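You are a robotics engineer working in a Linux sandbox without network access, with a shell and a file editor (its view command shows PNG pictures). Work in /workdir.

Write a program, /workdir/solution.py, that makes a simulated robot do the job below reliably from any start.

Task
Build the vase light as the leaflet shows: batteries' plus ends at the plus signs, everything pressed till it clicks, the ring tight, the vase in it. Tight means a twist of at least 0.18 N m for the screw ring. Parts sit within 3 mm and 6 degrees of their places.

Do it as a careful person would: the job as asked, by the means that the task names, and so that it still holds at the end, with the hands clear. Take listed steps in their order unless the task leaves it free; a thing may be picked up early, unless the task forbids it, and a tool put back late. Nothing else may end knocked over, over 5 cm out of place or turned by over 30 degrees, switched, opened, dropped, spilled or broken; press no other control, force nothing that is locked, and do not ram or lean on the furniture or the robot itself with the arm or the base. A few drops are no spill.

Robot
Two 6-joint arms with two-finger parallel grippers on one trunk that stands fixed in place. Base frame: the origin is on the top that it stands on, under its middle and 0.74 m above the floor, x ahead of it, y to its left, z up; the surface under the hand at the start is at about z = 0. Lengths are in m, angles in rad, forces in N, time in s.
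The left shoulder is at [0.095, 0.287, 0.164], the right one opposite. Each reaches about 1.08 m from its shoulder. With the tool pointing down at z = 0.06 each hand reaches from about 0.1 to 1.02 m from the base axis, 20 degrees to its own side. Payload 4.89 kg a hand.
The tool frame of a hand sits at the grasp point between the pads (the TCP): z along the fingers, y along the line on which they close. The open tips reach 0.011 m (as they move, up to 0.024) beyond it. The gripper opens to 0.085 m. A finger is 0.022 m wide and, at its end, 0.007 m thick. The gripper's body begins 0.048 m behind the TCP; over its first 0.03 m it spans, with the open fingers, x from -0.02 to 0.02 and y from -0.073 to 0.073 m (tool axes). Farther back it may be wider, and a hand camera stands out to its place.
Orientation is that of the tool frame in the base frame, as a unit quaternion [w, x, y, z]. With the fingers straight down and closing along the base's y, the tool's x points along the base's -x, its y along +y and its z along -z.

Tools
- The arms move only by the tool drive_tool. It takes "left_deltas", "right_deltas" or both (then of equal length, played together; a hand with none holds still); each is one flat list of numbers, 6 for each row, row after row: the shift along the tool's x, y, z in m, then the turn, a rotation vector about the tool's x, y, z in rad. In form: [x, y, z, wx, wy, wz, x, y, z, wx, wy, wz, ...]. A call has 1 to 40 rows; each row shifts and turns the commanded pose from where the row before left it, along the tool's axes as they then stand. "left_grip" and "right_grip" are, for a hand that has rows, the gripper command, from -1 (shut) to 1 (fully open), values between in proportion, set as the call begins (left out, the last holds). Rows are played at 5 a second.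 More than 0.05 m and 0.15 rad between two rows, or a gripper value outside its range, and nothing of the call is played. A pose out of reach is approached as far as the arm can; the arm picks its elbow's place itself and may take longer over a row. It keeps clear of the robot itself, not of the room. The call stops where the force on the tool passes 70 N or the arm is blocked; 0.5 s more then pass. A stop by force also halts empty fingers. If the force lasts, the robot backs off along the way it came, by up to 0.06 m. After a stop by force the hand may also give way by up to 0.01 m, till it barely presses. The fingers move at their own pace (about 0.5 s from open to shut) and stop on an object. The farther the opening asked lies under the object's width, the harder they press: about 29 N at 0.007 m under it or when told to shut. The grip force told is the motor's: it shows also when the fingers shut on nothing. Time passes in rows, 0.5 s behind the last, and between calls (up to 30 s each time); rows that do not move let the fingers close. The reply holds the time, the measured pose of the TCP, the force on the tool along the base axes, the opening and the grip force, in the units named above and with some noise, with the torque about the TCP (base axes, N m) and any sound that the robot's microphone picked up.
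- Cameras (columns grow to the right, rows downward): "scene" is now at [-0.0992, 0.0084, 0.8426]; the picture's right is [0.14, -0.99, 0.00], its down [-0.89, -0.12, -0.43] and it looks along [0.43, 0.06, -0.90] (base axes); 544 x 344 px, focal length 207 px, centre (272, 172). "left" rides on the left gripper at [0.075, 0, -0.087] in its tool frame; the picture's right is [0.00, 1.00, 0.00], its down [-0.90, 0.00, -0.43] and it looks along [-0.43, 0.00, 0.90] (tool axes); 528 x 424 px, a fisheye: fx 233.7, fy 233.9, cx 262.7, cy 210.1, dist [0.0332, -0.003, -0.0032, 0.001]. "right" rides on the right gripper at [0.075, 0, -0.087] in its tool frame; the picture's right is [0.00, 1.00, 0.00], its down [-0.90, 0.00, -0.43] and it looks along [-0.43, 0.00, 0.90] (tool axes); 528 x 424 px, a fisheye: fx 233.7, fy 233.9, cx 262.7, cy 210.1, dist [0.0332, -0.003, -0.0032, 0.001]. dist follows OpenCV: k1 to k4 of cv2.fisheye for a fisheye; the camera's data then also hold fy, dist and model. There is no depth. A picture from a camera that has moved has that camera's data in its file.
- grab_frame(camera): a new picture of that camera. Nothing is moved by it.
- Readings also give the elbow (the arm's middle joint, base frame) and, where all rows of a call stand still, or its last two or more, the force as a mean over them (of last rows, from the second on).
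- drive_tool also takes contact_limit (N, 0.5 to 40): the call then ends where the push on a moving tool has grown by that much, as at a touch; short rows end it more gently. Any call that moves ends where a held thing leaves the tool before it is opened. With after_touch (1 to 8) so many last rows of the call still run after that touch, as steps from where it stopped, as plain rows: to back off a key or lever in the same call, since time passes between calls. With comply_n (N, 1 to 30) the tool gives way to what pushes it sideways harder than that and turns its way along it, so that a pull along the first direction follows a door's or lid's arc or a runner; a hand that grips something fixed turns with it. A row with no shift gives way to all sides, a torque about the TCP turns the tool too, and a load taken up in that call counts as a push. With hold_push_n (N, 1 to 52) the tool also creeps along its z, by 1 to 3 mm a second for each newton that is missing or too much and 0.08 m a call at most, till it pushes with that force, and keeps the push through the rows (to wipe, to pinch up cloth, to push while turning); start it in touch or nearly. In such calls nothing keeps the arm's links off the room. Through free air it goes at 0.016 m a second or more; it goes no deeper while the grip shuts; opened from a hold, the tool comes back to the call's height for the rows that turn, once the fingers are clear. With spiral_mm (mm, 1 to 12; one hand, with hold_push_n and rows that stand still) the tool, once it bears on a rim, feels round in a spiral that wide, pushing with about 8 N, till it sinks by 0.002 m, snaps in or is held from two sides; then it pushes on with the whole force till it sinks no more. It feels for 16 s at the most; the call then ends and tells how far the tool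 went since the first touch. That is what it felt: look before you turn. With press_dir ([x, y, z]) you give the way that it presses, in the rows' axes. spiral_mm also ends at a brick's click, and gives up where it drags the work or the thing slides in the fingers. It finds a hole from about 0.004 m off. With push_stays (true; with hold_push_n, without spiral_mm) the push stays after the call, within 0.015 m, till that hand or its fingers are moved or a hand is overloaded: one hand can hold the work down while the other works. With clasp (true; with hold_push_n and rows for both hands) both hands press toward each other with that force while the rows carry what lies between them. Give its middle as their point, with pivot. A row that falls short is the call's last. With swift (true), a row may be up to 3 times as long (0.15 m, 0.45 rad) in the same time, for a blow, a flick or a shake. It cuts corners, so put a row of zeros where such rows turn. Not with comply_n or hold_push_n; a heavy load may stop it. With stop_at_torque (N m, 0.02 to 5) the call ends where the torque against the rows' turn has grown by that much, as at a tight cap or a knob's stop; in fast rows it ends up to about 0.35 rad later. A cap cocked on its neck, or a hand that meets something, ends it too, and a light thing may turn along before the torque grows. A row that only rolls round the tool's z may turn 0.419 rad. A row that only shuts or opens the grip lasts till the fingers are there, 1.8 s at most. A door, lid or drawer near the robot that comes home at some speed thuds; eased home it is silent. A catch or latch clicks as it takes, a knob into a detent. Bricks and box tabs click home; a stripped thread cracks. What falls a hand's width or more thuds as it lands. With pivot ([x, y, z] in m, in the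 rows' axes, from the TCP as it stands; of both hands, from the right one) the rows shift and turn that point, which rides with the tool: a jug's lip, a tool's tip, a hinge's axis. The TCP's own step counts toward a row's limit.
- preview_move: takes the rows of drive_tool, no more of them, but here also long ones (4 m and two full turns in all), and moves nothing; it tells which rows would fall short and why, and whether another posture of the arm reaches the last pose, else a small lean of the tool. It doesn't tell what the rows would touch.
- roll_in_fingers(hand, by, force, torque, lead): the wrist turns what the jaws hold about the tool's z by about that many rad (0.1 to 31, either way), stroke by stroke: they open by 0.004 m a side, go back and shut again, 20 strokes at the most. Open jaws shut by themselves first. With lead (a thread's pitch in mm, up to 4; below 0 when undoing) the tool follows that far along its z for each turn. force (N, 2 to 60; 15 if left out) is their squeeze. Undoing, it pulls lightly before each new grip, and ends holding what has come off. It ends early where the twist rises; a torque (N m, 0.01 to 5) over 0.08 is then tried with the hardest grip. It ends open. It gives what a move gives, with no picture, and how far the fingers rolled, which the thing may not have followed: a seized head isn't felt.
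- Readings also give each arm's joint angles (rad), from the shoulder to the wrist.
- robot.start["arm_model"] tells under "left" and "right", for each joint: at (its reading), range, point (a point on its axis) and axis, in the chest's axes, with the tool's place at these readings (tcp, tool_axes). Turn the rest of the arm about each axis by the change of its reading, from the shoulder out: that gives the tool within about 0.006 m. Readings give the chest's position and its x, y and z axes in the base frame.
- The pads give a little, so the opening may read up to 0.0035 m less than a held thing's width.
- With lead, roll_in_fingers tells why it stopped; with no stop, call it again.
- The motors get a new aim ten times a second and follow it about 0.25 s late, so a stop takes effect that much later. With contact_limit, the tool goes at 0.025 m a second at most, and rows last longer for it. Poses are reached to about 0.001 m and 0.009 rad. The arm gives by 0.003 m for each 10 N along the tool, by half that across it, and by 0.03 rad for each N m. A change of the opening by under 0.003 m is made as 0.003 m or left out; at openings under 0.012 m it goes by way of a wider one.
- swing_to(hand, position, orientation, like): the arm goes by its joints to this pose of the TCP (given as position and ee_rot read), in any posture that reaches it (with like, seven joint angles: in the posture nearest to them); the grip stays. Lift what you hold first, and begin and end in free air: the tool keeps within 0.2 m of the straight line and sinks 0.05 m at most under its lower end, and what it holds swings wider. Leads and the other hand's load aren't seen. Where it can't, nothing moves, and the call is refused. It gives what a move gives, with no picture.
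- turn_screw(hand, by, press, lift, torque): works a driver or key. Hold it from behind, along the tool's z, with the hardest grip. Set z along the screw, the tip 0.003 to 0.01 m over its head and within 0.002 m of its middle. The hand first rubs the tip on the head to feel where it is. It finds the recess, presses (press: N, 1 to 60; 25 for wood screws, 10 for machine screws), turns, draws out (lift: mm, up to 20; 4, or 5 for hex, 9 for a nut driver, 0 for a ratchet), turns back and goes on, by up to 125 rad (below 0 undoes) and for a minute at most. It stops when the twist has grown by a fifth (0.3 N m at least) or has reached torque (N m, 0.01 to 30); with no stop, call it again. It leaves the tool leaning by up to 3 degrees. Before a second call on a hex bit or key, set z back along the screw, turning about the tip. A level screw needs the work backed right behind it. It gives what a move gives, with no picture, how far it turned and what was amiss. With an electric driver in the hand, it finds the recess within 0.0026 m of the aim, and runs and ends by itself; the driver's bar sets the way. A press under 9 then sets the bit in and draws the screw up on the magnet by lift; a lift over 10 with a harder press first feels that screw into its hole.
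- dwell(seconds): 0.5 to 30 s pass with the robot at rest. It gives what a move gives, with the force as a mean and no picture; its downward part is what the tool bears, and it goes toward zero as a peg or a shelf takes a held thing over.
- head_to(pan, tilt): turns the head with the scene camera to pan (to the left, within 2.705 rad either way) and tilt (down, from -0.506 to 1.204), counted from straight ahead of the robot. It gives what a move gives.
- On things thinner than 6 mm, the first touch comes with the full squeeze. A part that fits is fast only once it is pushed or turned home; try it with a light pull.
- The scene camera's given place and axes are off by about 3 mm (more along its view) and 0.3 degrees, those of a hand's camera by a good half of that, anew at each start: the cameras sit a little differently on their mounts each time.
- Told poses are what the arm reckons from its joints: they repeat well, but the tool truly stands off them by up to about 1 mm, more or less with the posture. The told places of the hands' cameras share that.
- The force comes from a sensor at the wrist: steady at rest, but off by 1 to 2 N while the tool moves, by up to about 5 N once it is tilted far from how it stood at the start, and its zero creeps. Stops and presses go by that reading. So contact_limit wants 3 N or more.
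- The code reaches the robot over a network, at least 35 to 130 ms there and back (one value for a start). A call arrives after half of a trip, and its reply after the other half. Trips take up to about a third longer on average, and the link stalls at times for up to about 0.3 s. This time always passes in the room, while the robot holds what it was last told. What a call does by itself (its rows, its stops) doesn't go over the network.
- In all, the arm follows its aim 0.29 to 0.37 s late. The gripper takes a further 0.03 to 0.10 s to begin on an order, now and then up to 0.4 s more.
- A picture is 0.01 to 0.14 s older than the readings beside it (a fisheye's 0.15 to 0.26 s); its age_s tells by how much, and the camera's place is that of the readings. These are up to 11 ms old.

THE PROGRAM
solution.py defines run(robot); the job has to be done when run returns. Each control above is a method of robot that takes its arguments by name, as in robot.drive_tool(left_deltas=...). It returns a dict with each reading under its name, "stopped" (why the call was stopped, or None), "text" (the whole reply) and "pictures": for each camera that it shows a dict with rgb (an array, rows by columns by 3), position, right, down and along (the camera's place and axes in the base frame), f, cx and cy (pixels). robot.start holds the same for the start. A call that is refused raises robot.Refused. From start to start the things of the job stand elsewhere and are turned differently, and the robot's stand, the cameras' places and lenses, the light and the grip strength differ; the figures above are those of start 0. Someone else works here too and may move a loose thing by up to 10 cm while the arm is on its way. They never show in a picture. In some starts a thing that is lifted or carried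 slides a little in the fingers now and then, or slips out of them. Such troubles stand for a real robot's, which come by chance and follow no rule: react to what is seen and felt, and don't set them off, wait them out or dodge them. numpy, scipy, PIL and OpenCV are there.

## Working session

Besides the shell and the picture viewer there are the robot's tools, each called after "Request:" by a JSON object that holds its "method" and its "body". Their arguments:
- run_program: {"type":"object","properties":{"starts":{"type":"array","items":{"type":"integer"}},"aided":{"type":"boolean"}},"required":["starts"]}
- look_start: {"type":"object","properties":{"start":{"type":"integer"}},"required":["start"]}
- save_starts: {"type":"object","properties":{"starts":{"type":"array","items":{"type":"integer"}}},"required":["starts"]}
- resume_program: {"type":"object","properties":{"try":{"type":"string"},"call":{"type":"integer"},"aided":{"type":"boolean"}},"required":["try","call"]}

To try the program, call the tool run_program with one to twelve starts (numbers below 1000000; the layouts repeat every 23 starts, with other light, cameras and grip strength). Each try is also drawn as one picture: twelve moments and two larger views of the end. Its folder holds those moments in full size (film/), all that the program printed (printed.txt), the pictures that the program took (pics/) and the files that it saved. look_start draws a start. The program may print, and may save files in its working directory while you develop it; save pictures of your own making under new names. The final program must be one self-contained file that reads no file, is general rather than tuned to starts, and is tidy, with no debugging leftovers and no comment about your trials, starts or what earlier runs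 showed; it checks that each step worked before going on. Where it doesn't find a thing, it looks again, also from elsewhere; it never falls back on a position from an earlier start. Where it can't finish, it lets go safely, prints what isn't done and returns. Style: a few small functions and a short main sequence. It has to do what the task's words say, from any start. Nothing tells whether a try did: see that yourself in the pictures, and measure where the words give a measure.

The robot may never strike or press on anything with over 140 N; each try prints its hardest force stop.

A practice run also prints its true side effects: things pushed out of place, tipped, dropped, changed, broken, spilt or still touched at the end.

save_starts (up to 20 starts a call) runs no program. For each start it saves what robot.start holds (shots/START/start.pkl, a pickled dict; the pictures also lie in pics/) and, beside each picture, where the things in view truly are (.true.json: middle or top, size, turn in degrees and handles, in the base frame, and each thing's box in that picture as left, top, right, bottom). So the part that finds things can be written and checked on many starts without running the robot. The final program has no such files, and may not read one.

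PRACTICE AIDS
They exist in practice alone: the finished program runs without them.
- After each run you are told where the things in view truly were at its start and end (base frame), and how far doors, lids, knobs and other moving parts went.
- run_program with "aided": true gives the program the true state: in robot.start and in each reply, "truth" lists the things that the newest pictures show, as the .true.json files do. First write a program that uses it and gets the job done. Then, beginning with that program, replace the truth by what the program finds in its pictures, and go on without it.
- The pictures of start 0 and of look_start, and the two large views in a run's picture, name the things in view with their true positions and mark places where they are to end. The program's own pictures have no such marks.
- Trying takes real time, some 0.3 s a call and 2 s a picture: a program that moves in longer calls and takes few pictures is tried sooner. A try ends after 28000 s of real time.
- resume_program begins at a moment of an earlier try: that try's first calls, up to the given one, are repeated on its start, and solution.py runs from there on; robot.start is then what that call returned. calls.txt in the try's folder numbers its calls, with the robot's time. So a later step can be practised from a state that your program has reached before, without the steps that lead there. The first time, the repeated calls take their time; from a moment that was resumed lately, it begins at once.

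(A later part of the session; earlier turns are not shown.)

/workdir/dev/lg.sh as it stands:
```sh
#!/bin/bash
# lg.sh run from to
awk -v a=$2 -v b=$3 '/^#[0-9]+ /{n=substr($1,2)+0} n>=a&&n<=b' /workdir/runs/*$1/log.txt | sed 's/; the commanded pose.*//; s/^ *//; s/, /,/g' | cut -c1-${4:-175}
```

```bash
cd /workdir; cat src/e_room.py; cat dev/tilt.py; cat dev/build.sh
```

```text
# ---------------------------------------------------------------------------- what stands where

# How sure a picture has to be of a part in a new place; the parts that are easiest to tell come first.
SURE = {PLINTH: 0.55, VASE: 0.42, RING: 0.5, COVER: 0.6, BATTERY: 0.55, SECOND_BATTERY: 0.55,
        PUCK: 0.6, CAP: 0.6, KNOB: 0.58}
CLUTTER_HEIGHT = 0.11
OWN_GROUND = 0.17   # this far round the kit's parts, nothing else stands on the table


class Room:
    def __init__(self, robot):
        self.robot = robot
        self.arms = []
        self.table = self.leaflet = None
        self.places = {}        # the poses of the loose parts, as far as they are known
        self.first_seen = {}    # where they stood at first
        self.last_seen = {}     # where the lost ones were
        self.fitted = []
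        self.jammed = None      # a part that lies in its place, but would not be pressed home
        self.snags = []         # blocks where a fingertip ran into something
        self.barred = {}        # for each hand, joints that turned out not to be reachable
        self.bare = np.zeros(TABLE_GRID.shape[:2], bool)
        self.holder = self.bare.copy()      # where the batteries' holder stands, which looks like wood

    def leaflet_block(self):
        """The leaflet without its lowest strip, against which a part may have rolled."""
        return self.leaflet @ LEAFLET_LEAN @ pose(0.05, 0, 0.025), (0.1, 0.43, 0.285), 0.0

    def everything(self, without=()):
        """The poses of the loose and the fitted parts; leaving out the plinth also leaves out what is fitted on it."""
        places = {part: place for part, place in self.places.items() if part not in without}
        return places | {part: part.on(places[PLINTH]) for part in self.fitted if PLINTH in places}

    def blocks(self, without=()):
        """All that the arms have to keep clear of."""
        walls = [(self.table @ pose(0.52, 0, -1), (1.0, 6.0, 3.0), 0.0),
                 (self.table @ pose(0, 0.8, -1), (6.0, 1.0, 3.0), 0.0)]
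        parts = [part.block(place) for part, place in self.everything(without).items()]
        return CAMERA_POST + [self.leaflet_block()] + walls + self.snags + parts

    def gap_to_strange(self, spheres):
        """For each set of spheres, the smallest gap to what may stand beyond the kit's own ground."""
        within = [OWN_GROUND - norm(spheres[..., :2] - place[:2, 3], axis=-1) for place in self.first_seen.values()]
        return (np.max([spheres[..., 2] - CLUTTER_HEIGHT, *within], axis=0) - spheres[..., 3]).min(-1)

    def bare_spots(self, radius):
        """The points on the kit's own ground that have nothing within this radius."""
        disc = cv2.getStructuringElement(cv2.MORPH_ELLIPSE, (2 * round(radius / CELL) + 1,) * 2)
        spots = TABLE_GRID[cv2.filter2D(np.float32(self.bare), -1, disc / disc.sum()) > 0.98]
        spheres = np.insert(spots + 0.01 * UP, 3, radius, axis=1)[:, None]
        return spots[(gap_to_blocks(spheres, self.blocks()) > 0) & (self.gap_to_strange(spheres) > 0.01)]

    def may_have_landed(self, part, place):
        """Whether a lost part may lie here: where the table was bare or, if it stands upright, among the kit."""
        among_kit = not part.tipped and any(apart(place, other) < OWN_GROUND for other in self.first_seen.values())
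        return among_kit or place[2, 3] > ON_PLINTH or blurred(self.bare, 0.01 / CELL)[cells_of(place[:3, 3])] > 0.25

    def can_slide(self, way):
        """Whether the plinth can go through these poses, over the bare table, and end well clear of all things."""
        rim = np.array([[x, y, 0.015] for x in np.linspace(-0.1, 0.1, 17) for y in np.linspace(-0.055, 0.055, 9)])
        points = transformed(np.array([self.places[PLINTH], *way]), rim)
        gaps = gap_to_blocks(np.insert(points, 3, 0.0, axis=2), self.blocks(without=[PLINTH]))
        beyond = (np.abs(transformed(inv(self.places[PLINTH]), points[-1])[:, :2]) > [0.125, 0.08]).any(1)
        is_clear = gaps[1:].min() > np.clip(gaps[0] - 0.002, 0.003, 0.033) and gaps[-1] > 0.03
        return is_clear and self.bare[cells_of(points[-1, beyond])].all()

    def is_in_seat(self, part):
        """Whether a loose part lies in its place on the plinth."""
        if part not in self.places or PLINTH not in self.places:
            return False
        off = step_between(part.on(self.places[PLINTH]), self.places[part])
        turn = 0 if part.is_round else np.sin(off[5]) if part == COVER else off[5]
        return norm(off[:2]) < 0.005 and abs(off[2] - part.rests / 2) < part.rests / 2 + 0.005 and abs(turn) < 0.15

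    def is_by_plinth(self, part):
        """Whether a part lies on the table so near to the plinth that this may be in the fingers' way."""
        if PLINTH not in self.places or self.places[part][2, 3] > ON_PLINTH:
            return False
        ball = np.append(self.places[part][:3, 3], norm(part.size[:2]) / 2 + 0.02)
        return gap_to_blocks(ball[None, None], [PLINTH.block(self.places[PLINTH])])[0] < 0

    def is_perched(self, part):
        """Whether a part leans on something, or has fallen on the batteries' holder, where it may lie at any slant."""
        point = self.places[part][:3, 3]
        is_on_holder = self.was_lost(part) and self.holder[cells_of(point)] and IN_HOLDER != point[2] < 2 * ON_HOLDER
        return is_on_holder or part.leans or is_aslant(self.places[part])

    def lost(self, part, near):
        self.places.pop(part, None)
        self.last_seen[part.forms[0]] = near

    def form_of(self, part):
        """The part as it was last seen to stand or lie."""
        return next((form for form in part.forms if form in self.places), part)

    def arm_solids(self, looking=None):
        balls = np.vstack([arm.spheres()[0, :HAND.start if arm is looking else None] for arm in self.arms])
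        return [ball[:3] + BALL * (ball[3] + 0.004) for ball in balls]

    def map_bare_table(self, picture):
        for part, place in self.places.items():
            if part.kind == "battery" and place[2, 3] == IN_HOLDER:
                self.holder |= norm(TABLE_GRID - place[:3, 3], axis=2) < 0.05
        self.bare = (self.bare | (picture.map_of("wood") > 0.7)) & ~self.holder

    def view_of(self, picture, part):
        """The picture; for the plinth without what lies loose on it, for a leaning battery without the other one."""
        screens = [block_solid(*other.block(place), margin=0.004) for other, place in self.everything().items()
                   if part == PLINTH and other in self.places and place[2, 3] > ON_PLINTH
                   or part.leans and other.kind == "battery" and other not in part.forms]
        return picture.without(screens) if screens else picture

    def can_be(self, part, place):
        """False for a place inside the plinth or in the air, or where what is fitted may look like the part."""
        if part == PLINTH or PLINTH not in self.places or is_aslant(place):
            return True
        plinth = self.places[PLINTH]
        if part == SECOND_BATTERY and BATTERY in self.fitted:
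            if norm(step_between(BATTERY.on(plinth), place) * [0.7, 1, 0, 0, 0, 0.03]) < 0.011:
                return False
        if part.leans and not is_over(place, (plinth, np.add(PLINTH.size, 0.06), 0.0)):
            return False
        if part.tipped and COVER in self.fitted and is_over(place, COVER.block(COVER.on(plinth))):
            return False
        return (place[2, 3] > ON_PLINTH) == is_over(place, PLINTH.block(plinth)) or self.holder[cells_of(place[:3, 3])]

    def find(self, picture, part, guess):
        """Like find_part, but only where the part can be."""
        sure, place = find_part(self.view_of(picture, part), part, guess, self.fitted if part == PLINTH else ())
        return sure * self.can_be(part, place), place

    def was_lost(self, part):
        return part.forms[0] in self.last_seen

    def guesses(self, picture, part):
        """Where the picture may show the part: anywhere on the table, and if it was lost, also on the plinth."""
        is_battery, was_lost = part.kind == "battery", self.was_lost(part)
        height = IN_HOLDER if is_battery and not was_lost else 0.0
        picture = self.view_of(picture, part)
        guesses = [best_guess(picture, part, height, self.blocks(without=part.forms))]
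        if is_battery and was_lost and guesses[0] is not None and self.holder[cells_of(guesses[0][:3, 3])]:
            guesses[0][2, 3] = IN_HOLDER / 2
        if was_lost and part != PLINTH and PLINTH in self.places:
            plinth = self.places[PLINTH]
            taken = [other.block(other.on(plinth)) for other in self.fitted if other != COVER or part.tipped]
            on_it = best_guess(picture, part, 0.01 if part.leans else 0.022 if is_battery else 0.03, taken)
            if on_it is not None:       # or it lies beside the plinth, farther along the same line of sight
                beside = picture.at_height(on_it, 0.0)
                guesses += [on_it] if is_over(beside, PLINTH.block(plinth)) else [on_it, beside]
            if not part.tipped:
                guesses.append(part.on(plinth) @ pose(z=part.rests))
        return [guess for guess in guesses if guess is not None]

    def find_anew(self, picture, part):
        """Like find, but wherever the part may be."""
        others = [(place, 0.6 * min(part.size[1], other.size[1]))
                  for other, place in self.places.items() if other != part and PLINTH not in (part, other)]
        turns = spins(12 if part.tipped == 1 else 1)
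        finds = [self.find(picture, part, guess @ turn) for guess in self.guesses(picture, part) for turn in turns]
        finds = [(sure, place) for sure, place in finds
                 if picture.in_view(part, place) > 0.6 and all(apart(place, other) > gap for other, gap in others)
                 and (part.forms[0] not in self.first_seen or self.may_have_landed(part, place))]
        return max(finds, key=sureness, default=(0, None))

    def follow_up(self, picture, part, found):
        """For a part that shows badly in its place: the better of that find and a new one, if it is good enough."""
        anew = self.find_anew(picture, part)
        if anew[0] > found[0] and not (part.tipped and apart(anew[1], found[1]) < 0.012):
            found = anew
        if found[0] > SURE[part.forms[0]] * (0.6 if apart(found[1], self.places[part]) < 0.12 else 1):
            self.places[part] = found[1]
            return True
        return False

    def discover(self, picture, part):
        """Looks all over the picture for a part whose place isn't known; a lost one may lie any way up."""
        forms = part.forms if self.was_lost(part) else [part]
        sure, place, form = max([(*self.find_anew(picture, form), form) for form in forms], key=sureness)
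        if part == COVER and self.was_lost(part) and 0.2 < sure < SURE[part]:
            sure, place, form = find_cover(picture, place)
        if sure > SURE[part]:
            self.places[form] = place
            self.first_seen.setdefault(part, place)

    def notice(self, picture, wanted=None):
        """Takes the places of the loose parts from a picture; gives the known ones that it shows."""
        away = self.fitted + [arm.load.forms[0] for arm in self.arms if arm.load]
        finds = {part: self.find(picture, part, place) for part, place in self.places.items()
                 if part == wanted or picture.in_view(part, place) > 0.5}
        seen = [part for part in finds if finds[part][0] > SURE[part.forms[0]]]
        self.places.update({part: finds[part][1] for part in seen})
        for part in [self.form_of(part) for part in SURE if part not in away]:
            if part not in self.places:
                self.discover(picture, part)
            elif part in finds and part not in seen and self.follow_up(picture, part, finds[part]):
                seen.append(part)
        self.map_bare_table(picture)
        return seen

    def locate(self, arm, part, closely=False):
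        """Looks from where the hand stands; tells whether the part is there as it was. If not seen, it is lost."""
        picture, place = arm.look(), self.places[part]
        if closely and self.was_lost(part) and part.kind in ("cover", *UPTURNED_WEIGHT):
            heights = (0, ON_HOLDER) if self.is_perched(part) else (place[2, 3],)
            sure, found, form = find_form(picture, part, [picture.at_height(place, height) for height in heights])
            if sure > 0.4:
                del self.places[part]
                self.places[form] = found
                return form == part
        if part not in self.notice(picture, part) and not (closely and part.leans):     # it may show only its end
            self.lost(part, place)
        return part in self.places

    def shows_vase(self, arm):
        """Whether the vase's colour shows over the ring, if faintly, as the ring shines through it."""
        return arm.look().likeness(marks_of(VASE)[:1], VASE.on(self.places[PLINTH])[None])[0] > 0.19

    def look_at(self, arms, point):
        """Takes a picture from high over this point, with the hand that gets there best."""
        cameras = np.array([pose(point[0, 3] + x, point[1, 3] + y, z) for z in (0.3, 0.36)
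                            for x in np.linspace(-0.1, 0.1, 5) for y in np.linspace(-0.1, 0.1, 5)])
        tools = (cameras[:, None] @ spins(12) @ TOOL_DOWN @ pose(-0.04)).reshape(-1, 4, 4)
        off = norm((tools @ pose(0.04))[:, :2, 3] - point[:2, 3], axis=1)
        merit = np.array([arm.rate(tools[:, None], self.blocks(), OPEN, arm.load) - 10 * off for arm in arms])
        if np.isfinite(merit).any():
            which, best = np.unravel_index(np.argmax(merit + RANDOM.uniform(0, 0.3, merit.shape)), merit.shape)
            arms[which].travel([tools[best]], None if arms[which].load else OPEN)
            self.notice(arms[which].look())

    def viewpoints(self):
        return [self.leaflet @ pose(-ahead, left) for ahead, left in
                [(0.26, 0.36), (0.26, -0.08), (0.42, 0.14), (0.1, 0.2), (0.45, 0.5), (0.42, -0.25), (0.05, 0.55)]]

    def survey(self, tried):
        """Finds the table and the leaflet with the head's camera, and then the parts in front of the leaflet."""
        for arm in self.arms:
            arm.rise(arm.aim[2, 3] + (0.02 if tried else 0.1))
        if tried:
            pan, tilt = self.robot.start["head pan, tilt"]
            self.robot.head_to(pan=pan - 0.15 * tried * (-1) ** tried, tilt=tilt)
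        shot = self.robot.grab_frame(camera="scene")["pictures"]["scene"]
        scene = Picture(shot, told_camera(shot), self.arm_solids())
        self.table = find_table(scene)
        self.leaflet = find_leaflet(scene, self.table)
        self.map_bare_table(scene)
        for arm in self.arms:
            arm.retreat = arm_shape(arm.hand, arm.stands()[-1:])[1][0, TRUNK]
        for point in self.viewpoints()[:2]:
            self.look_at(self.arms, point)

    def search(self, arms, part):
        """The part's pose; if it isn't known, looks for it from one place after another."""
        points = self.viewpoints()
        if part in self.last_seen:
            near = self.last_seen[part]
            points = [near] + sorted(points + [near], key=lambda point: apart(point, near))
        for point in points:
            if self.form_of(part) not in self.places:
                self.look_at(arms, point)
        if part not in self.places:
            raise Trouble(f"the {part.name} " + ("has fallen over" if self.form_of(part).tipped else "is not seen"))
        return self.places[part]

# ---- practice only: leaves batteries leaning on the plinth's edge and on the bay's rim
def print(*a):
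    _print(*a,file=_LOG)
    if str(a[0]).startswith(('RESULT',)): _print(*a)
def _core_run(robot):
    room = Room(robot)
    room.arms = arms = [Arm(robot, hand, room) for hand in SIDE]
    arms[0].other, arms[1].other = arms[1], arms[0]
    works("survey", room.survey)
    R=np.random.default_rng(int(np.asarray(robot.start['pictures']['scene']['rgb'])[:50].sum()))
    used=[0]; out=[]
    def get(part,tried):
        used[0]=tried
        if tried%4==3: room.snags.clear(); room.barred.clear()
        back_off(arms); put_back(arms)
        for _ in range(6):
            if room.form_of(part).tipped: turn_up(arms, room.form_of(part))
        room.search(arms,PLINTH); room.search(arms,part)
        if not room.is_in_seat(part): fetch(arms,part)
    for part in STEPS[:2]:
      for inner in (0,0,1):
        if not any(a.load for a in arms) and not works(part.name,partial(get,part)): print('RESULT: failed after slip'); return
        if not any(a.load for a in arms): break
        arm=[a for a in arms if a.load][0]; pl=room.search(arms,PLINTH)
        for _ in range(200):
            side=R.integers(4); half=np.array(BAY_SIZE[:2] if inner else PLINTH.size[:2])/2; h=half[::-1] if side%2 else half
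            edge=pl@(pose(*BAY) if inner else pose())@pose(yaw=side*np.pi/2)@pose(h[0],R.uniform(-.85,.85)*h[1],0,np.pi*inner+R.uniform(-.6,.6))
            at=edge@pose(R.uniform(.003,.008) if inner else R.uniform(.004,.011),0,.0315,np.pi*R.integers(2))
            if not inner and apart(at,pl@pose(*COLLAR))<.05 or gap_to_blocks(np.append(at[:3,3],0)[None,None],CAMERA_POST)[0]<.07: continue
            T=at@inv(arm.held); m=arm.rate(approach(T[None])[:,2:],room.blocks(without=[PLINTH]),arm.opening,arm.load)
            if np.isfinite(m).any(): break
        def drop(tried):
            arm.travel(approach(T)); arm.move(backed(T,.02)); arm.lower(T,-UP)
        if not works('drop',drop,1): continue
        arm.drive(opening=arm.opening+.012,rest=2); arm.load=None; room.lost(part,arm.tool); arm.move(backed(T,.12)); arm.look(); n=robot.n
        t=min([t for t in robot.truth if t['name']=='battery'],key=lambda t:norm(np.subtract(t['centre'],at[:3,3])))
        ok=works(part.name,partial(get,part))
        out.append(f"{'in' if inner else 'out'}{round((t['foot_top_z'][1]-t['foot_top_z'][0])*1000)}@{n}:{used[0] if ok else 'FAIL'}/{robot.n-n}")
        if not ok: print('RESULT:',*out); return
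      out.append(works(part.name,partial(fit,arms,part)))
    print('RESULT:',*out)
#!/bin/bash
# build.sh [spy|drop|final]
cd /workdir; cat src/*.py > solution.py
[ "$1" = final ] && sed -i '/# DEBUG$/d' solution.py
[ "$1" != final ] && cat dev/hook.py >> solution.py
[ "$1" = drop ] && cat dev/drop.py >> solution.py
python3 -c "import ast;ast.parse(open('solution.py').read())"; wc -l solution.py
[ -f dev/$1.py ] && [ "$1" != drop ] && cat dev/$1.py >> solution.py
true
```

```bash
cd /workdir; cat src/f_arm.py; cat dev/pv.py
```

```text
# ---------------------------------------------------------------------------- moving an arm

HOVER, NEAR = 0.15, 0.045  # how far behind its goal the tool stands for a first and a last look
FEEL_FROM = 0.034          # from how far behind its goal it feels its way
STIFFNESS = 2700
OPEN = 0.085
FOLDS = [(-0.1, 1.7), (-0.5, 1.9), (0.2, 1.3), (-0.15, 2.0), (0.2, 1.65)]  # lift and elbow of a waiting arm


def backed(tool, by):
    return tool @ pose(z=-by)


def approach(tools):
    """For each pose, five poses on the way down to it."""
    return tools[..., None, :, :] @ np.array([pose(z=-by) for by in np.linspace(HOVER, 0, 5)])


def shortest_path(nodes, is_clear):
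    """The shortest clear way from the first row of joints to the second, by way of the others; or None."""
    cost = cdist(nodes * JOINT_COST, nodes * JOINT_COST) + 0.15
    for _ in range(150):
        distance, previous = dijkstra(cost, indices=1, return_predecessors=True)
        if np.isinf(distance[0]):
            break
        path = [0]
        while path[-1] != 1:
            path.append(previous[path[-1]])
        blocked = [(a, b) for a, b in zip(path, path[1:])
                   if not is_clear(np.linspace(nodes[a], nodes[b], int(cost[a, b] / 0.04))).all()]
        if not blocked:
            return nodes[path]
        for a, b in blocked:
            cost[a, b] = cost[b, a] = np.inf
    return None


class Arm:
    def __init__(self, robot, hand, room):
        self.robot, self.hand, self.room = robot, hand, room
        self.reading = robot.start
        self.aim = self.tool
        self.opening = self.read("gripper_width")
        self.other = None       # the other arm
        self.load = None        # the part in the fingers
        self.held = None        # its pose in the tool's frame
        self.taken_from = None  # where it stood
        shot = robot.start["pictures"][hand]
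        self.told_mount = inv(self.tool) @ told_camera(shot)
        self.mount_sure, self.mount = find_mount(shot, self.told_mount)
        self.clicked = False
        self.retreat = None     # its shoulder and upper arm, turned as far out of the other's way as they go

    def read(self, name):
        return np.array(self.reading[f"{self.hand}_{name}"])

    @property
    def tool(self):
        return frame(self.read("position"), Rotation.from_quat(np.roll(self.read("ee_rot"), -1)).as_matrix())

    def slid(self):
        """How far the load seems to have slid down in the fingers."""
        return max(self.held[2, 3] - self.load.grip_at[2], 0)

    def spheres(self, tools=None):
        joints = joints_at(self.hand, self.aim[None] if tools is None else tools)
        return arm_shape(self.hand, joints, self.opening, self.load)[1]

    def look(self):
        """A picture of the hand's camera, which also tells how the camera sits or how far the load has slid."""
        shot = self.robot.grab_frame(camera=self.hand)["pictures"][self.hand]
        if self.opening == OPEN:
            finds = find_mount(shot, self.told_mount), (self.mount_sure, self.mount)
            self.mount_sure, self.mount = max(finds, key=sureness)
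        screens = self.room.arm_solids(self)
        screens += [block_solid(*block) for block in CAMERA_POST + [self.room.leaflet_block()]]
        screens += [transformed(self.tool, points) for points in gripper_solids(self.read("gripper_width"))]
        picture = Picture(shot, self.tool @ self.mount, screens)
        if self.load:
            self.held = find_load(picture, self.load, self.tool, self.held)
            picture.hide(picture.open, block_solid(*self.load.block(self.tool @ self.held), margin=0.005))
        return picture

    def drive(self, poses=(), opening=None, rest=0, **options):
        """Plays the poses as rows; tells whether the call was stopped on the way."""
        poses = np.array([self.aim, *poses])
        poses = np.concatenate([poses, poses[[-1] * rest]])
        if opening is not None:
            self.opening = opening
            options[f"{self.hand}_grip"] = float(np.clip(opening / 0.0425 - 1, -1, 1))
        for first in range(0, len(poses) - 1, 40):
            leg = poses[first:first + 41]
            options[f"{self.hand}_deltas"] = step_between(leg[:-1], leg[1:]).ravel().tolist()
            self.reading = self.robot.drive_tool(**options)
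            self.clicked |= any(word in self.reading["text"] for word in ("snap", "click"))
            self.aim = leg[-1]
            if "on the row's line" in self.reading["text"]:
                way = step_between(leg[0], leg[-1])[:3]
                share = step_between(leg[0], self.tool)[:3] @ way / (way @ way)
                self.aim = leg[0] @ pose(*share * way)
            elif self.reading["stopped"] or self.falls_short() or "commanded pose" in self.reading["text"]:
                self.aim = self.tool
            if self.reading["stopped"]:
                return True
        return False

    def falls_short(self):
        """Whether the tool stands farther off its aim than the force on it explains."""
        return norm(step_between(self.aim, self.tool)[:3]) > 0.005 + norm(self.read("contact_force")) / STIFFNESS

    def follow(self, poses, opening=None):
        """A move through free air, which has to arrive with its load."""
        for _ in range(2):
            stopped = self.drive(poses, opening, rest=2)
            self.check_grip()
            short = norm(step_between(poses[-1], self.tool)[:3])
            if short < 0.003:
                return
            self.aim, poses = self.tool, line(self.tool, poses[-1])
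            if stopped or short > 0.02:
                break
        self.bar(poses[-1])
        raise Trouble(f"the {self.hand} hand did not arrive")

    def bar(self, tool):
        self.room.barred.setdefault(self.hand, []).append(joints_at(self.hand, tool))

    def check_grip(self):
        part = self.load
        if part and abs(self.read("gripper_width") - self.opening) > (0.008 if part == PLINTH else 0.004):
            self.load = None
            self.room.lost(part, self.tool)
            raise Trouble(f"the {part.name} is not in the fingers")

    def move(self, goal, opening=None):
        self.follow(line(self.aim, goal), opening)

    def rise(self, height):
        """Goes straight up, as far as it can, till the TCP is this high."""
        if self.aim[2, 3] < height - 0.001:
            self.drive(line(self.aim, pose(z=height - self.aim[2, 3]) @ self.aim), rest=2)
            self.check_grip()

    def settle(self, goal):
        """Moves to the goal and takes out the last fraction of a millimetre across the tool."""
        self.move(goal)
        for _ in range(2):
            error = step_between(self.tool, goal)
            if norm(error[:2]) > 0.0004:
                self.move(self.aim @ pose(*error[:2], yaw=error[5]))

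    def feel(self, depth, force=5.0, spacing=0.003, way=None):
        """Goes straight ahead, or this way, by up to this depth; tells whether it met this force, and eases off."""
        way = self.aim[:3, 2] if way is None else way
        stopped = self.drive(line(self.aim, pose(*way * depth) @ self.aim, spacing), contact_limit=force)
        push = -self.read("contact_force") @ way
        if push > 8:
            self.drive([pose(*way * (3 - push) / STIFFNESS) @ self.aim])
        return stopped or push > force / 2

    def lower(self, goal, way):
        """Feels its way to the goal, where a touch has to be felt twice; tells whether there was one."""
        return all(self.feel((goal - self.aim)[:3, 3] @ way, way=way) and (goal - self.tool)[:3, 3] @ way > 0.002
                   for _ in range(2))

    def clearance(self, joints, blocks, opening, load=None, other=None):
        """For each row of joints, the room that the arm has; below 0 where it can't stand so."""
        spheres = arm_shape(self.hand, np.nan_to_num(joints), opening, load)[1]
        other = self.other.retreat if other is None else other
        past_limit = np.nan_to_num(np.maximum(JOINT_LOW - joints, joints - JOINT_HIGH), nan=10).max(1)
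        gaps = [np.where(past_limit > 0, -0.1 * past_limit, np.inf),
                gap_to_blocks(spheres[:, COLUMN.stop:], blocks),
                gap_to_blocks(spheres[:, LINKS], CAMERA_POST) - 0.02,
                self.room.gap_to_strange(spheres[:, WRIST]),
                gap_to_spheres(spheres[:, COLUMN.stop:HAND.start], other) - 0.02,
                gap_to_spheres(spheres[:, HAND], other) - 0.037,
                gap_to_spheres(spheres[:, HAND], spheres[:, TRUNK]) - 0.037]
        return np.min(gaps, 0)

    def route(self, goal, margin, other):
        """Joint waypoints to the goal that pass over the table's things and by the other spheres, or None."""
        blocks = self.room.blocks()

        def room_at(joints):
            hand = arm_shape(self.hand, np.nan_to_num(joints), self.opening, self.load)[1][:, HAND]
            above = (hand[..., 2] - hand[..., 3]).min(1) - CLUTTER_HEIGHT
            return np.minimum(above, self.clearance(joints, blocks, self.opening, self.load, other))

        ends = joints_at(self.hand, np.array([self.aim, goal]))
        room_at_ends = room_at(ends)
        if gap_to_spheres(self.spheres(goal[None])[:, COLUMN.stop:], other)[0] < 0.02:
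            return None

        def is_clear(joints):
            from_ends = cdist(joints * JOINT_COST, ends * JOINT_COST)
            return room_at(joints) > np.minimum(margin, (room_at_ends - 0.003 + 0.03 * from_ends).min(1))

        vias = ends[RANDOM.integers(2, size=300)] + RANDOM.normal(size=(300, 6)) * [0.6, 0.4, 0.5, 0, 0, 0.8]
        raised = joints_at(self.hand, np.array([pose(z=z) @ tool for z in (0.06, 0.15) for tool in (self.aim, goal)]))
        vias = np.vstack([np.nan_to_num(raised), vias])
        return shortest_path(np.vstack([ends, vias[is_clear(vias)]]), is_clear)

    def run_route(self, waypoints, opening=None):
        poses = []
        for a, b in zip(waypoints, waypoints[1:]):
            tools = arm_shape(self.hand, np.linspace(a, b, 400))[0]
            steps = step_between(tools[:-1], tools[1:])
            rows = np.cumsum(np.maximum(norm(steps[:, :3], axis=1) / 0.043, norm(steps[:, 3:], axis=1) / 0.13))
            count = int(rows[-1]) + 1
            poses += [*tools[1 + np.searchsorted(rows, rows[-1] * np.arange(1, count) / count)], tools[-1], tools[-1]]
        self.follow(poses[:-1], opening)

    def stands(self):
        """Rows of joints at which this arm can wait, from turned inward to as far outward as it gets."""
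        stands, here, column = [], joints_at(self.hand, self.aim), self.other.spheres()[0, COLUMN]
        for heading in np.linspace(-0.8, 2.8, 19) * SIDE[self.hand]:
            folds = np.array([[heading, *fold, 0, 0, roll] for fold in FOLDS for roll in (-1.6, 0, 1.6, here[5])])
            free = self.clearance(folds, self.room.blocks(), self.opening, self.load, column) > 0.012
            if not free.any() and (heading - here[0]) * SIDE[self.hand] > 0:
                break
            stands += list(folds[free])
        return np.array(stands or [here])

    def stand_aside(self, spheres, wanted=0.06):
        """Takes this arm away from the spheres, if it is nearer than wanted; tells whether it is clear of them."""
        gap = gap_to_spheres(self.spheres(), spheres)[0]
        if gap < wanted:
            stands, other = self.stands(), self.other.spheres()[0]
            tools, shapes = arm_shape(self.hand, stands, self.opening, self.load)
            away = gap_to_spheres(shapes[:, COLUMN.stop:], spheres)
            way = norm((stands - joints_at(self.hand, self.aim)) * JOINT_COST, axis=1)
            merit = np.minimum(away, wanted + 0.08) - 0.02 * way + (away > 0.04)
            merit += np.minimum(self.clearance(stands, self.room.blocks(), self.opening, self.load, other), 0.05)
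            routes = (self.route(tools[i], 0.008, other) for i in np.argsort(-merit)[:5] if away[i] > gap + 0.01)
            waypoints = next((route for route in routes if route is not None), None)
            if waypoints is not None:
                self.run_route(waypoints)
        return gap_to_spheres(self.spheres()[:, COLUMN.stop:], spheres)[0] > 0.025

    def travel(self, tools, opening=None):
        """Goes to the first of these poses, with the other arm out of the way of them all."""
        needed = joints_at(self.hand, np.array(tools))
        for margin in (0.02, 0.01, 0.005, 0.002):
            spheres = arm_shape(self.hand, needed, self.opening, self.load)[1][:, COLUMN.stop:].reshape(-1, 4)
            if not self.other.stand_aside(spheres):
                self.stand_aside(self.other.spheres()[0], 0.25)
                self.other.stand_aside(spheres)
            waypoints = self.route(tools[0], margin, self.other.spheres()[0])
            if waypoints is not None:
                return self.run_route(waypoints, opening)
            waypoints = self.route(tools[0], margin, self.other.retreat)
            if waypoints is not None:
                needed = np.vstack([needed, *np.linspace(waypoints[:-1], waypoints[1:], 8)])
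        self.bar(tools[0])
        raise Trouble(f"the {self.hand} arm finds no free way")

    def rate(self, ways, blocks, opening, load=None, least=0.002):
        """How well each of these series of poses suits this arm; -inf if it has less than the least room."""
        joints = joints_at(self.hand, ways.reshape(-1, 4, 4))
        room = self.clearance(joints, blocks, opening, load)
        for barred in self.room.barred.get(self.hand, []):
            room[norm(joints - barred, axis=1) < 0.15] = -1
        room = room.reshape(len(ways), -1).min(1)
        joints = np.nan_to_num(joints.reshape(len(ways), -1, 6)[:, 0])
        way = norm((joints - joints_at(self.hand, self.aim)) * JOINT_COST, axis=1)
        stretch = np.maximum(1.0 - joints[:, 2], 0)
        return np.where(room > least, np.minimum(room, 0.03) / 0.01 - way - 2 * stretch, -np.inf)
# pv.py run n... : pictures with the open mask, known places and what find gives
from data import *
import lib
def rebuild(d):
    room=Room(None); room.table,room.leaflet=d['table'],d['leaflet']; room.places={PARTS[k]:v for k,v in d['places'].items()}; room.fitted=[PARTS[k] for k in d['fitted']]
    room.last_seen={PARTS[k]:v for k,v in d.get('last_seen',{}).items()}
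    class R:
        def grab_frame(s,camera): return dict(pictures={camera:d['pic']})
    for h,a in d['arms'].items():
        arm=Arm.__new__(Arm); arm.__dict__.update(a); arm.robot,arm.hand,arm.room,arm.reading=R(),h,room,d['pose']; arm.load=PARTS.get(a['load']); arm.mount_sure=9; arm.told_mount=a['mount']; room.arms.append(arm)
    arm=[a for a in room.arms if a.hand==d['camera']][0]
    return room,arm
if __name__=='__main__':
    ims=[]
    for a in sys.argv[1:]:
        if not a.isdigit(): run_=glob.glob(f'/workdir/runs/*{a}')[-1]; continue
        d=load(f'{run_}/p{int(a):03d}.pkl'); room,arm=rebuild(d); P=arm.look(); im=gam(P.shot['rgb'])[:,:,::-1].copy()
        cv2.drawContours(im,cv2.findContours(np.uint8(P.open),cv2.RETR_LIST,cv2.CHAIN_APPROX_SIMPLE)[0],-1,(255,128,0),1); txt=[]
        for p,pl in list(room.places.items()):
            v=P.in_view(p,pl)
            if v>.05:
                s,f=room.find(P,p,pl); txt.append(f'{p.kind[:3]} v{v:.2f} s{s:.2f} l{P.likeness(marks_at(p,f[2,3]),f[None])[0]:.2f}')
                for r in P.match_edges(shapes_of(p,room.fitted if p==PLINTH else ()),f,2): cv2.circle(im,tuple(np.int32(P.pixels(r[None,:3])[0].round())),1,(0,0,255) if r[7]>2 else (255,0,255),-1)
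        print(a,txt,[p.kind for p in room.notice(P)]); cv2.putText(im,a,(5,20),0,.6,(0,255,255),2); ims.append(im)
    sheet('/tmp/a.png',ims,min(3,len(ims)))
```

```bash
cd /workdir; ls runs | grep 057; cat dev/hook.py; bash dev/lg.sh 057_start339 15 60 200 | head -70
```

```text
057_start322
057_start323
057_start325
057_start329
057_start330
057_start331
057_start335
057_start339

# ---- practice only: a log of all calls and the pictures with their truth
import pickle as _pk, sys as _sys, time as _time
_LOG=open('log.txt','w',buffering=1); _print=print
def print(*a):
    _print(*a,file=_LOG); s=' '.join(map(str,a))
    if (': ' in s and not s.startswith(('#',' '))) or s.startswith(('slid','NO CL','cpu','not seen')): _print(s[:120])
def _true(t):
    k=t['name'].split()[-1]; yaw=np.radians(t['yaw'])+(np.pi/2 if k=='battery' else 0)
    return pose(*t['centre'][:2],t['centre'][2]-0.007 if k=='battery' else max(0,t['foot_top_z'][0]),yaw)
_notice0=Room.notice
def _notice(self,picture,wanted=None):
    before=dict(self.places); seen=_notice0(self,picture,wanted); out=[]
    for p in seen+[p for p in self.places if p not in before]:
        ts=[_true(t) for t in self.robot.truth if t['name'].split()[-1]==p.kind]; P=self.places[p]; s=p.kind[:3]+(str(p.tipped) if p.leans else ['','~','^'][int(p.tipped)])
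        if p not in before: s+='+NEW'+str(P[:3,3].round(3))
        elif apart(P,before[p])>.012: s+='+MOVED'+str(P[:3,3].round(3))
        if ts:
            e=step_between(min(ts,key=lambda t:apart(t,P)),P); s+='(%.1f %.1f%s)'%(e[0]*1000,e[1]*1000,'' if p.is_round else ' %.1fd'%np.degrees(e[5]))+('!WRONG' if norm(e[:2])>.012 else '')
        out.append(s)
    print('      seen',*out)
    if wanted and wanted not in seen: print('not seen',wanted.name)
    return seen
Room.notice=_notice
_form0=find_form
def find_form(picture,part,guess):
    if part.kind=="cover": return _form0(picture,part,guess)
    r=_form0(picture,part,guess); t=[t for t in _SPY[0].truth if t['name'].split()[-1]==part.kind]
    print(f"form: {part.kind} {part.tipped}->{r[2].tipped} {r[0]:.2f} yaw {np.degrees(step_between(guess[0],r[1])[5]):.0f} z{r[1][2,3]*1000:.0f}",*[f"true {x['tilt']} off {norm(r[1][:2,3]-x['centre'][:2])*1000:.0f}" for x in t]); return r
_SPY=[]
_look0=Arm.look
def _look(self):
    h=self.held; p=_look0(self)
    if self.load and norm(h-self.held)>1e-4: print('      slid by',round((self.held[2,3]-h[2,3])*1000,1),round((self.held[1,3]-h[1,3])*1000) or '')
    return p
Arm.look=_look
class _Spy:
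    def __init__(s,r): _SPY.append(s); s._r=r; s.start=r.start; s.Refused=r.Refused; s.truth=r.start.get('truth') or []; s.n=0; s.last={k:v for k,v in r.start.items() if k!='pictures'}; s.seen={}
    def __getattr__(s,name):
        def call(**kw):
            f=_sys._getframe(1); who=[]; room=None; part=None
            while f and len(who)<12:
                who.append(f.f_code.co_name); o=f.f_locals.get('self')
                if isinstance(o,Room): room=o
                if isinstance(o,Arm): room=o.room
                if part is None and isinstance(f.f_locals.get('part'),Part): part=f.f_locals['part'].name
                f=f.f_back
            who=[w for w in who if w not in('_follow','works','is_there','<genexpr>','drive','follow','run_route','look','_look','locate','_core_run','run','fit','fit_once','<module>','_run_code','_run_module_as_main')][:3]
            r=getattr(s._r,name)(**kw); s.n+=1
            if name=='grab_frame':
                s.truth=r.get('truth') or []; c=kw['camera']
                _pk.dump(dict(pic=r['pictures'][c],truth=s.truth,pose=s.last,who=who,part=part,camera=c,n=s.n,
                    arms={a.hand:dict(aim=a.aim,opening=a.opening,load=a.load and a.load.name+(str(a.load.tipped) if a.load.leans and a.load.kind=='battery' else '~'*int(a.load.tipped)),held=a.held,mount=a.mount) for a in room.arms},table=room.table,leaflet=room.leaflet,
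                    places={p.name+(str(p.tipped) if p.leans else '~'*p.tipped):v for p,v in room.places.items()},last_seen={p.name:v for p,v in room.last_seen.items()},fitted=[p.name for p in room.fitted]),open(f'p{s.n:03d}.pkl','wb'))
                print(f'#{s.n} pic {c} {part} {who}')
                for t in s.truth:
                    k=t['name']; cur=(t['centre'],t['yaw'],t['tilt'])
                    if k!='battery' and k in s.seen and k.split()[-1] in [p.kind for p in STEPS+[PLINTH]] and (norm(np.subtract(cur[0],s.seen[k][0]))>0.0025 or abs(cur[2]-s.seen[k][2])>20) and not any(a.load and a.load.kind==k.split()[-1] for a in room.arms): print('      moved',k,s.seen[k],'->',cur)
                    s.seen[k]=cur
                    for a in room.arms:
                        if a.load and a.load.kind==k.split()[-1] and norm(np.subtract(t['centre'],a.tool[:3,3]))<0.08:
                            print('      in hand',k,(transformed(inv(a.tool),np.array([t['centre']]))[0]*1000).round(1),'tilt',t['tilt'],'size',t['size'],t['foot_top_z'])
            else:
                s.last={k:v for k,v in r.items() if k!='pictures'}; h='left' if 'left_deltas' in kw else 'right'
                ex=[l for l in r['text'].split('\n') if not l.startswith(('t:','left_','right_','chest','head','left joints','right joints'))]
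                print(f"#{s.n} t{r['t']:.0f} {h[0]} {'<'.join(who)} n{len(kw.get(h+'_deltas',[]))//6}",r[h+'_position'],'F',r[h+'_contact_force'],'w',r[h+'_gripper_width'],r[h+'_grasp_force'],*[e[:150] for e in ex])
            return r
        return call
_core_run=run
def run(robot):
    t=_time.process_time(); _core_run(_Spy(robot)); print('cpu',round(_time.process_time()-t,1))
_cover0=find_cover
def find_cover(picture,guess):
    r=_cover0(picture,guess); t=[t for t in _SPY[0].truth if 'cover' in t['name']]
    print(f"form: cover ->{r[2].tipped} {r[0]:.2f} tilt {np.degrees(np.arccos(min(r[1][2,2],1))):.0f} z{r[1][2,3]*1000:.0f}",*[f"true {x['tilt']} off {norm((r[1]@pose(z=.0095))[:3,3]-x['centre'])*1000:.0f}" for x in t]); return r
#15 t26 l move<settle<grasp n3 [0.5988,0.4885,0.0701] F [0.4,0.2,0.1] w 0.0269 0.1
#16 t30 l feel<lower<grasp n12 [0.5988,0.4887,0.0361] F [0.0,0.6,0.5] w 0.0269 0.0
#17 t31 l grasp<take<fetch n1 [0.5988,0.4887,0.0362] F [0.2,0.1,0.6] w 0.0139 29.8
#18 t32 l move<lift<fetch n6 [0.5986,0.4883,0.1863] F [0.0,0.3,-0.5] w 0.0139 30.0
#19 t35 l travel<drop n10 [0.362,0.4516,0.2093] F [0.5,0.2,-0.1] w 0.0139 29.5
#20 t37 l move<drop n6 [0.3621,0.451,0.0799] F [0.4,0.3,0.0] w 0.0139 29.6
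#21 t39 l feel<lower<drop n7 [0.3626,0.4513,0.0594] F [0.6,-0.2,0.0] w 0.0139 30.4
#22 t41 l  n2 [0.3626,0.4513,0.0594] F [0.2,-0.1,0.2] w 0.0258 0.1
#23 t43 l move n5 [0.3627,0.4515,0.179] F [0.2,-0.1,-0.4] w 0.0258 0.0
#24 pic left first battery []
#25 t44 l rise<back_off<get n3 [0.3624,0.4513,0.1994] F [-0.1,0.3,-0.2] w 0.0258 0.0
#26 t46 l travel<look_at<search n5 [0.4032,0.451,0.3] F [0.3,0.6,-0.5] w 0.0853 0.0
#27 pic left first battery ['look_at','search','get']
seen pli(-0.2 0.8 -0.2d) cov(-0.3 -1.4 0.1d) bat(0.6 -0.8 0.4d) cap(0.8 1.5) vas(-1.2 -0.2) rin(1.5 0.9) bat0.6+NEW[0.367 0.446 0.   ](-1.0 -0.7 38.2d)
first battery: the first battery has fallen over
first battery: the plinth stands where the hands can't work on it
first battery: the plinth stands where the hands can't work on it
first battery: the plinth stands where the hands can't work on it
first battery: the plinth stands where the hands can't work on it
first battery: the plinth stands where the hands can't work on it
first battery: the plinth stands where the hands can't work on it
first battery: the plinth stands where the hands can't work on it
first battery: the plinth stands where the hands can't work on it
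first battery: the plinth stands where the hands can't work on it
first battery: the plinth stands where the hands can't work on it
first battery: the plinth stands where the hands can't work on it
RESULT: out53@24:FAIL/3
cpu 52.7
```

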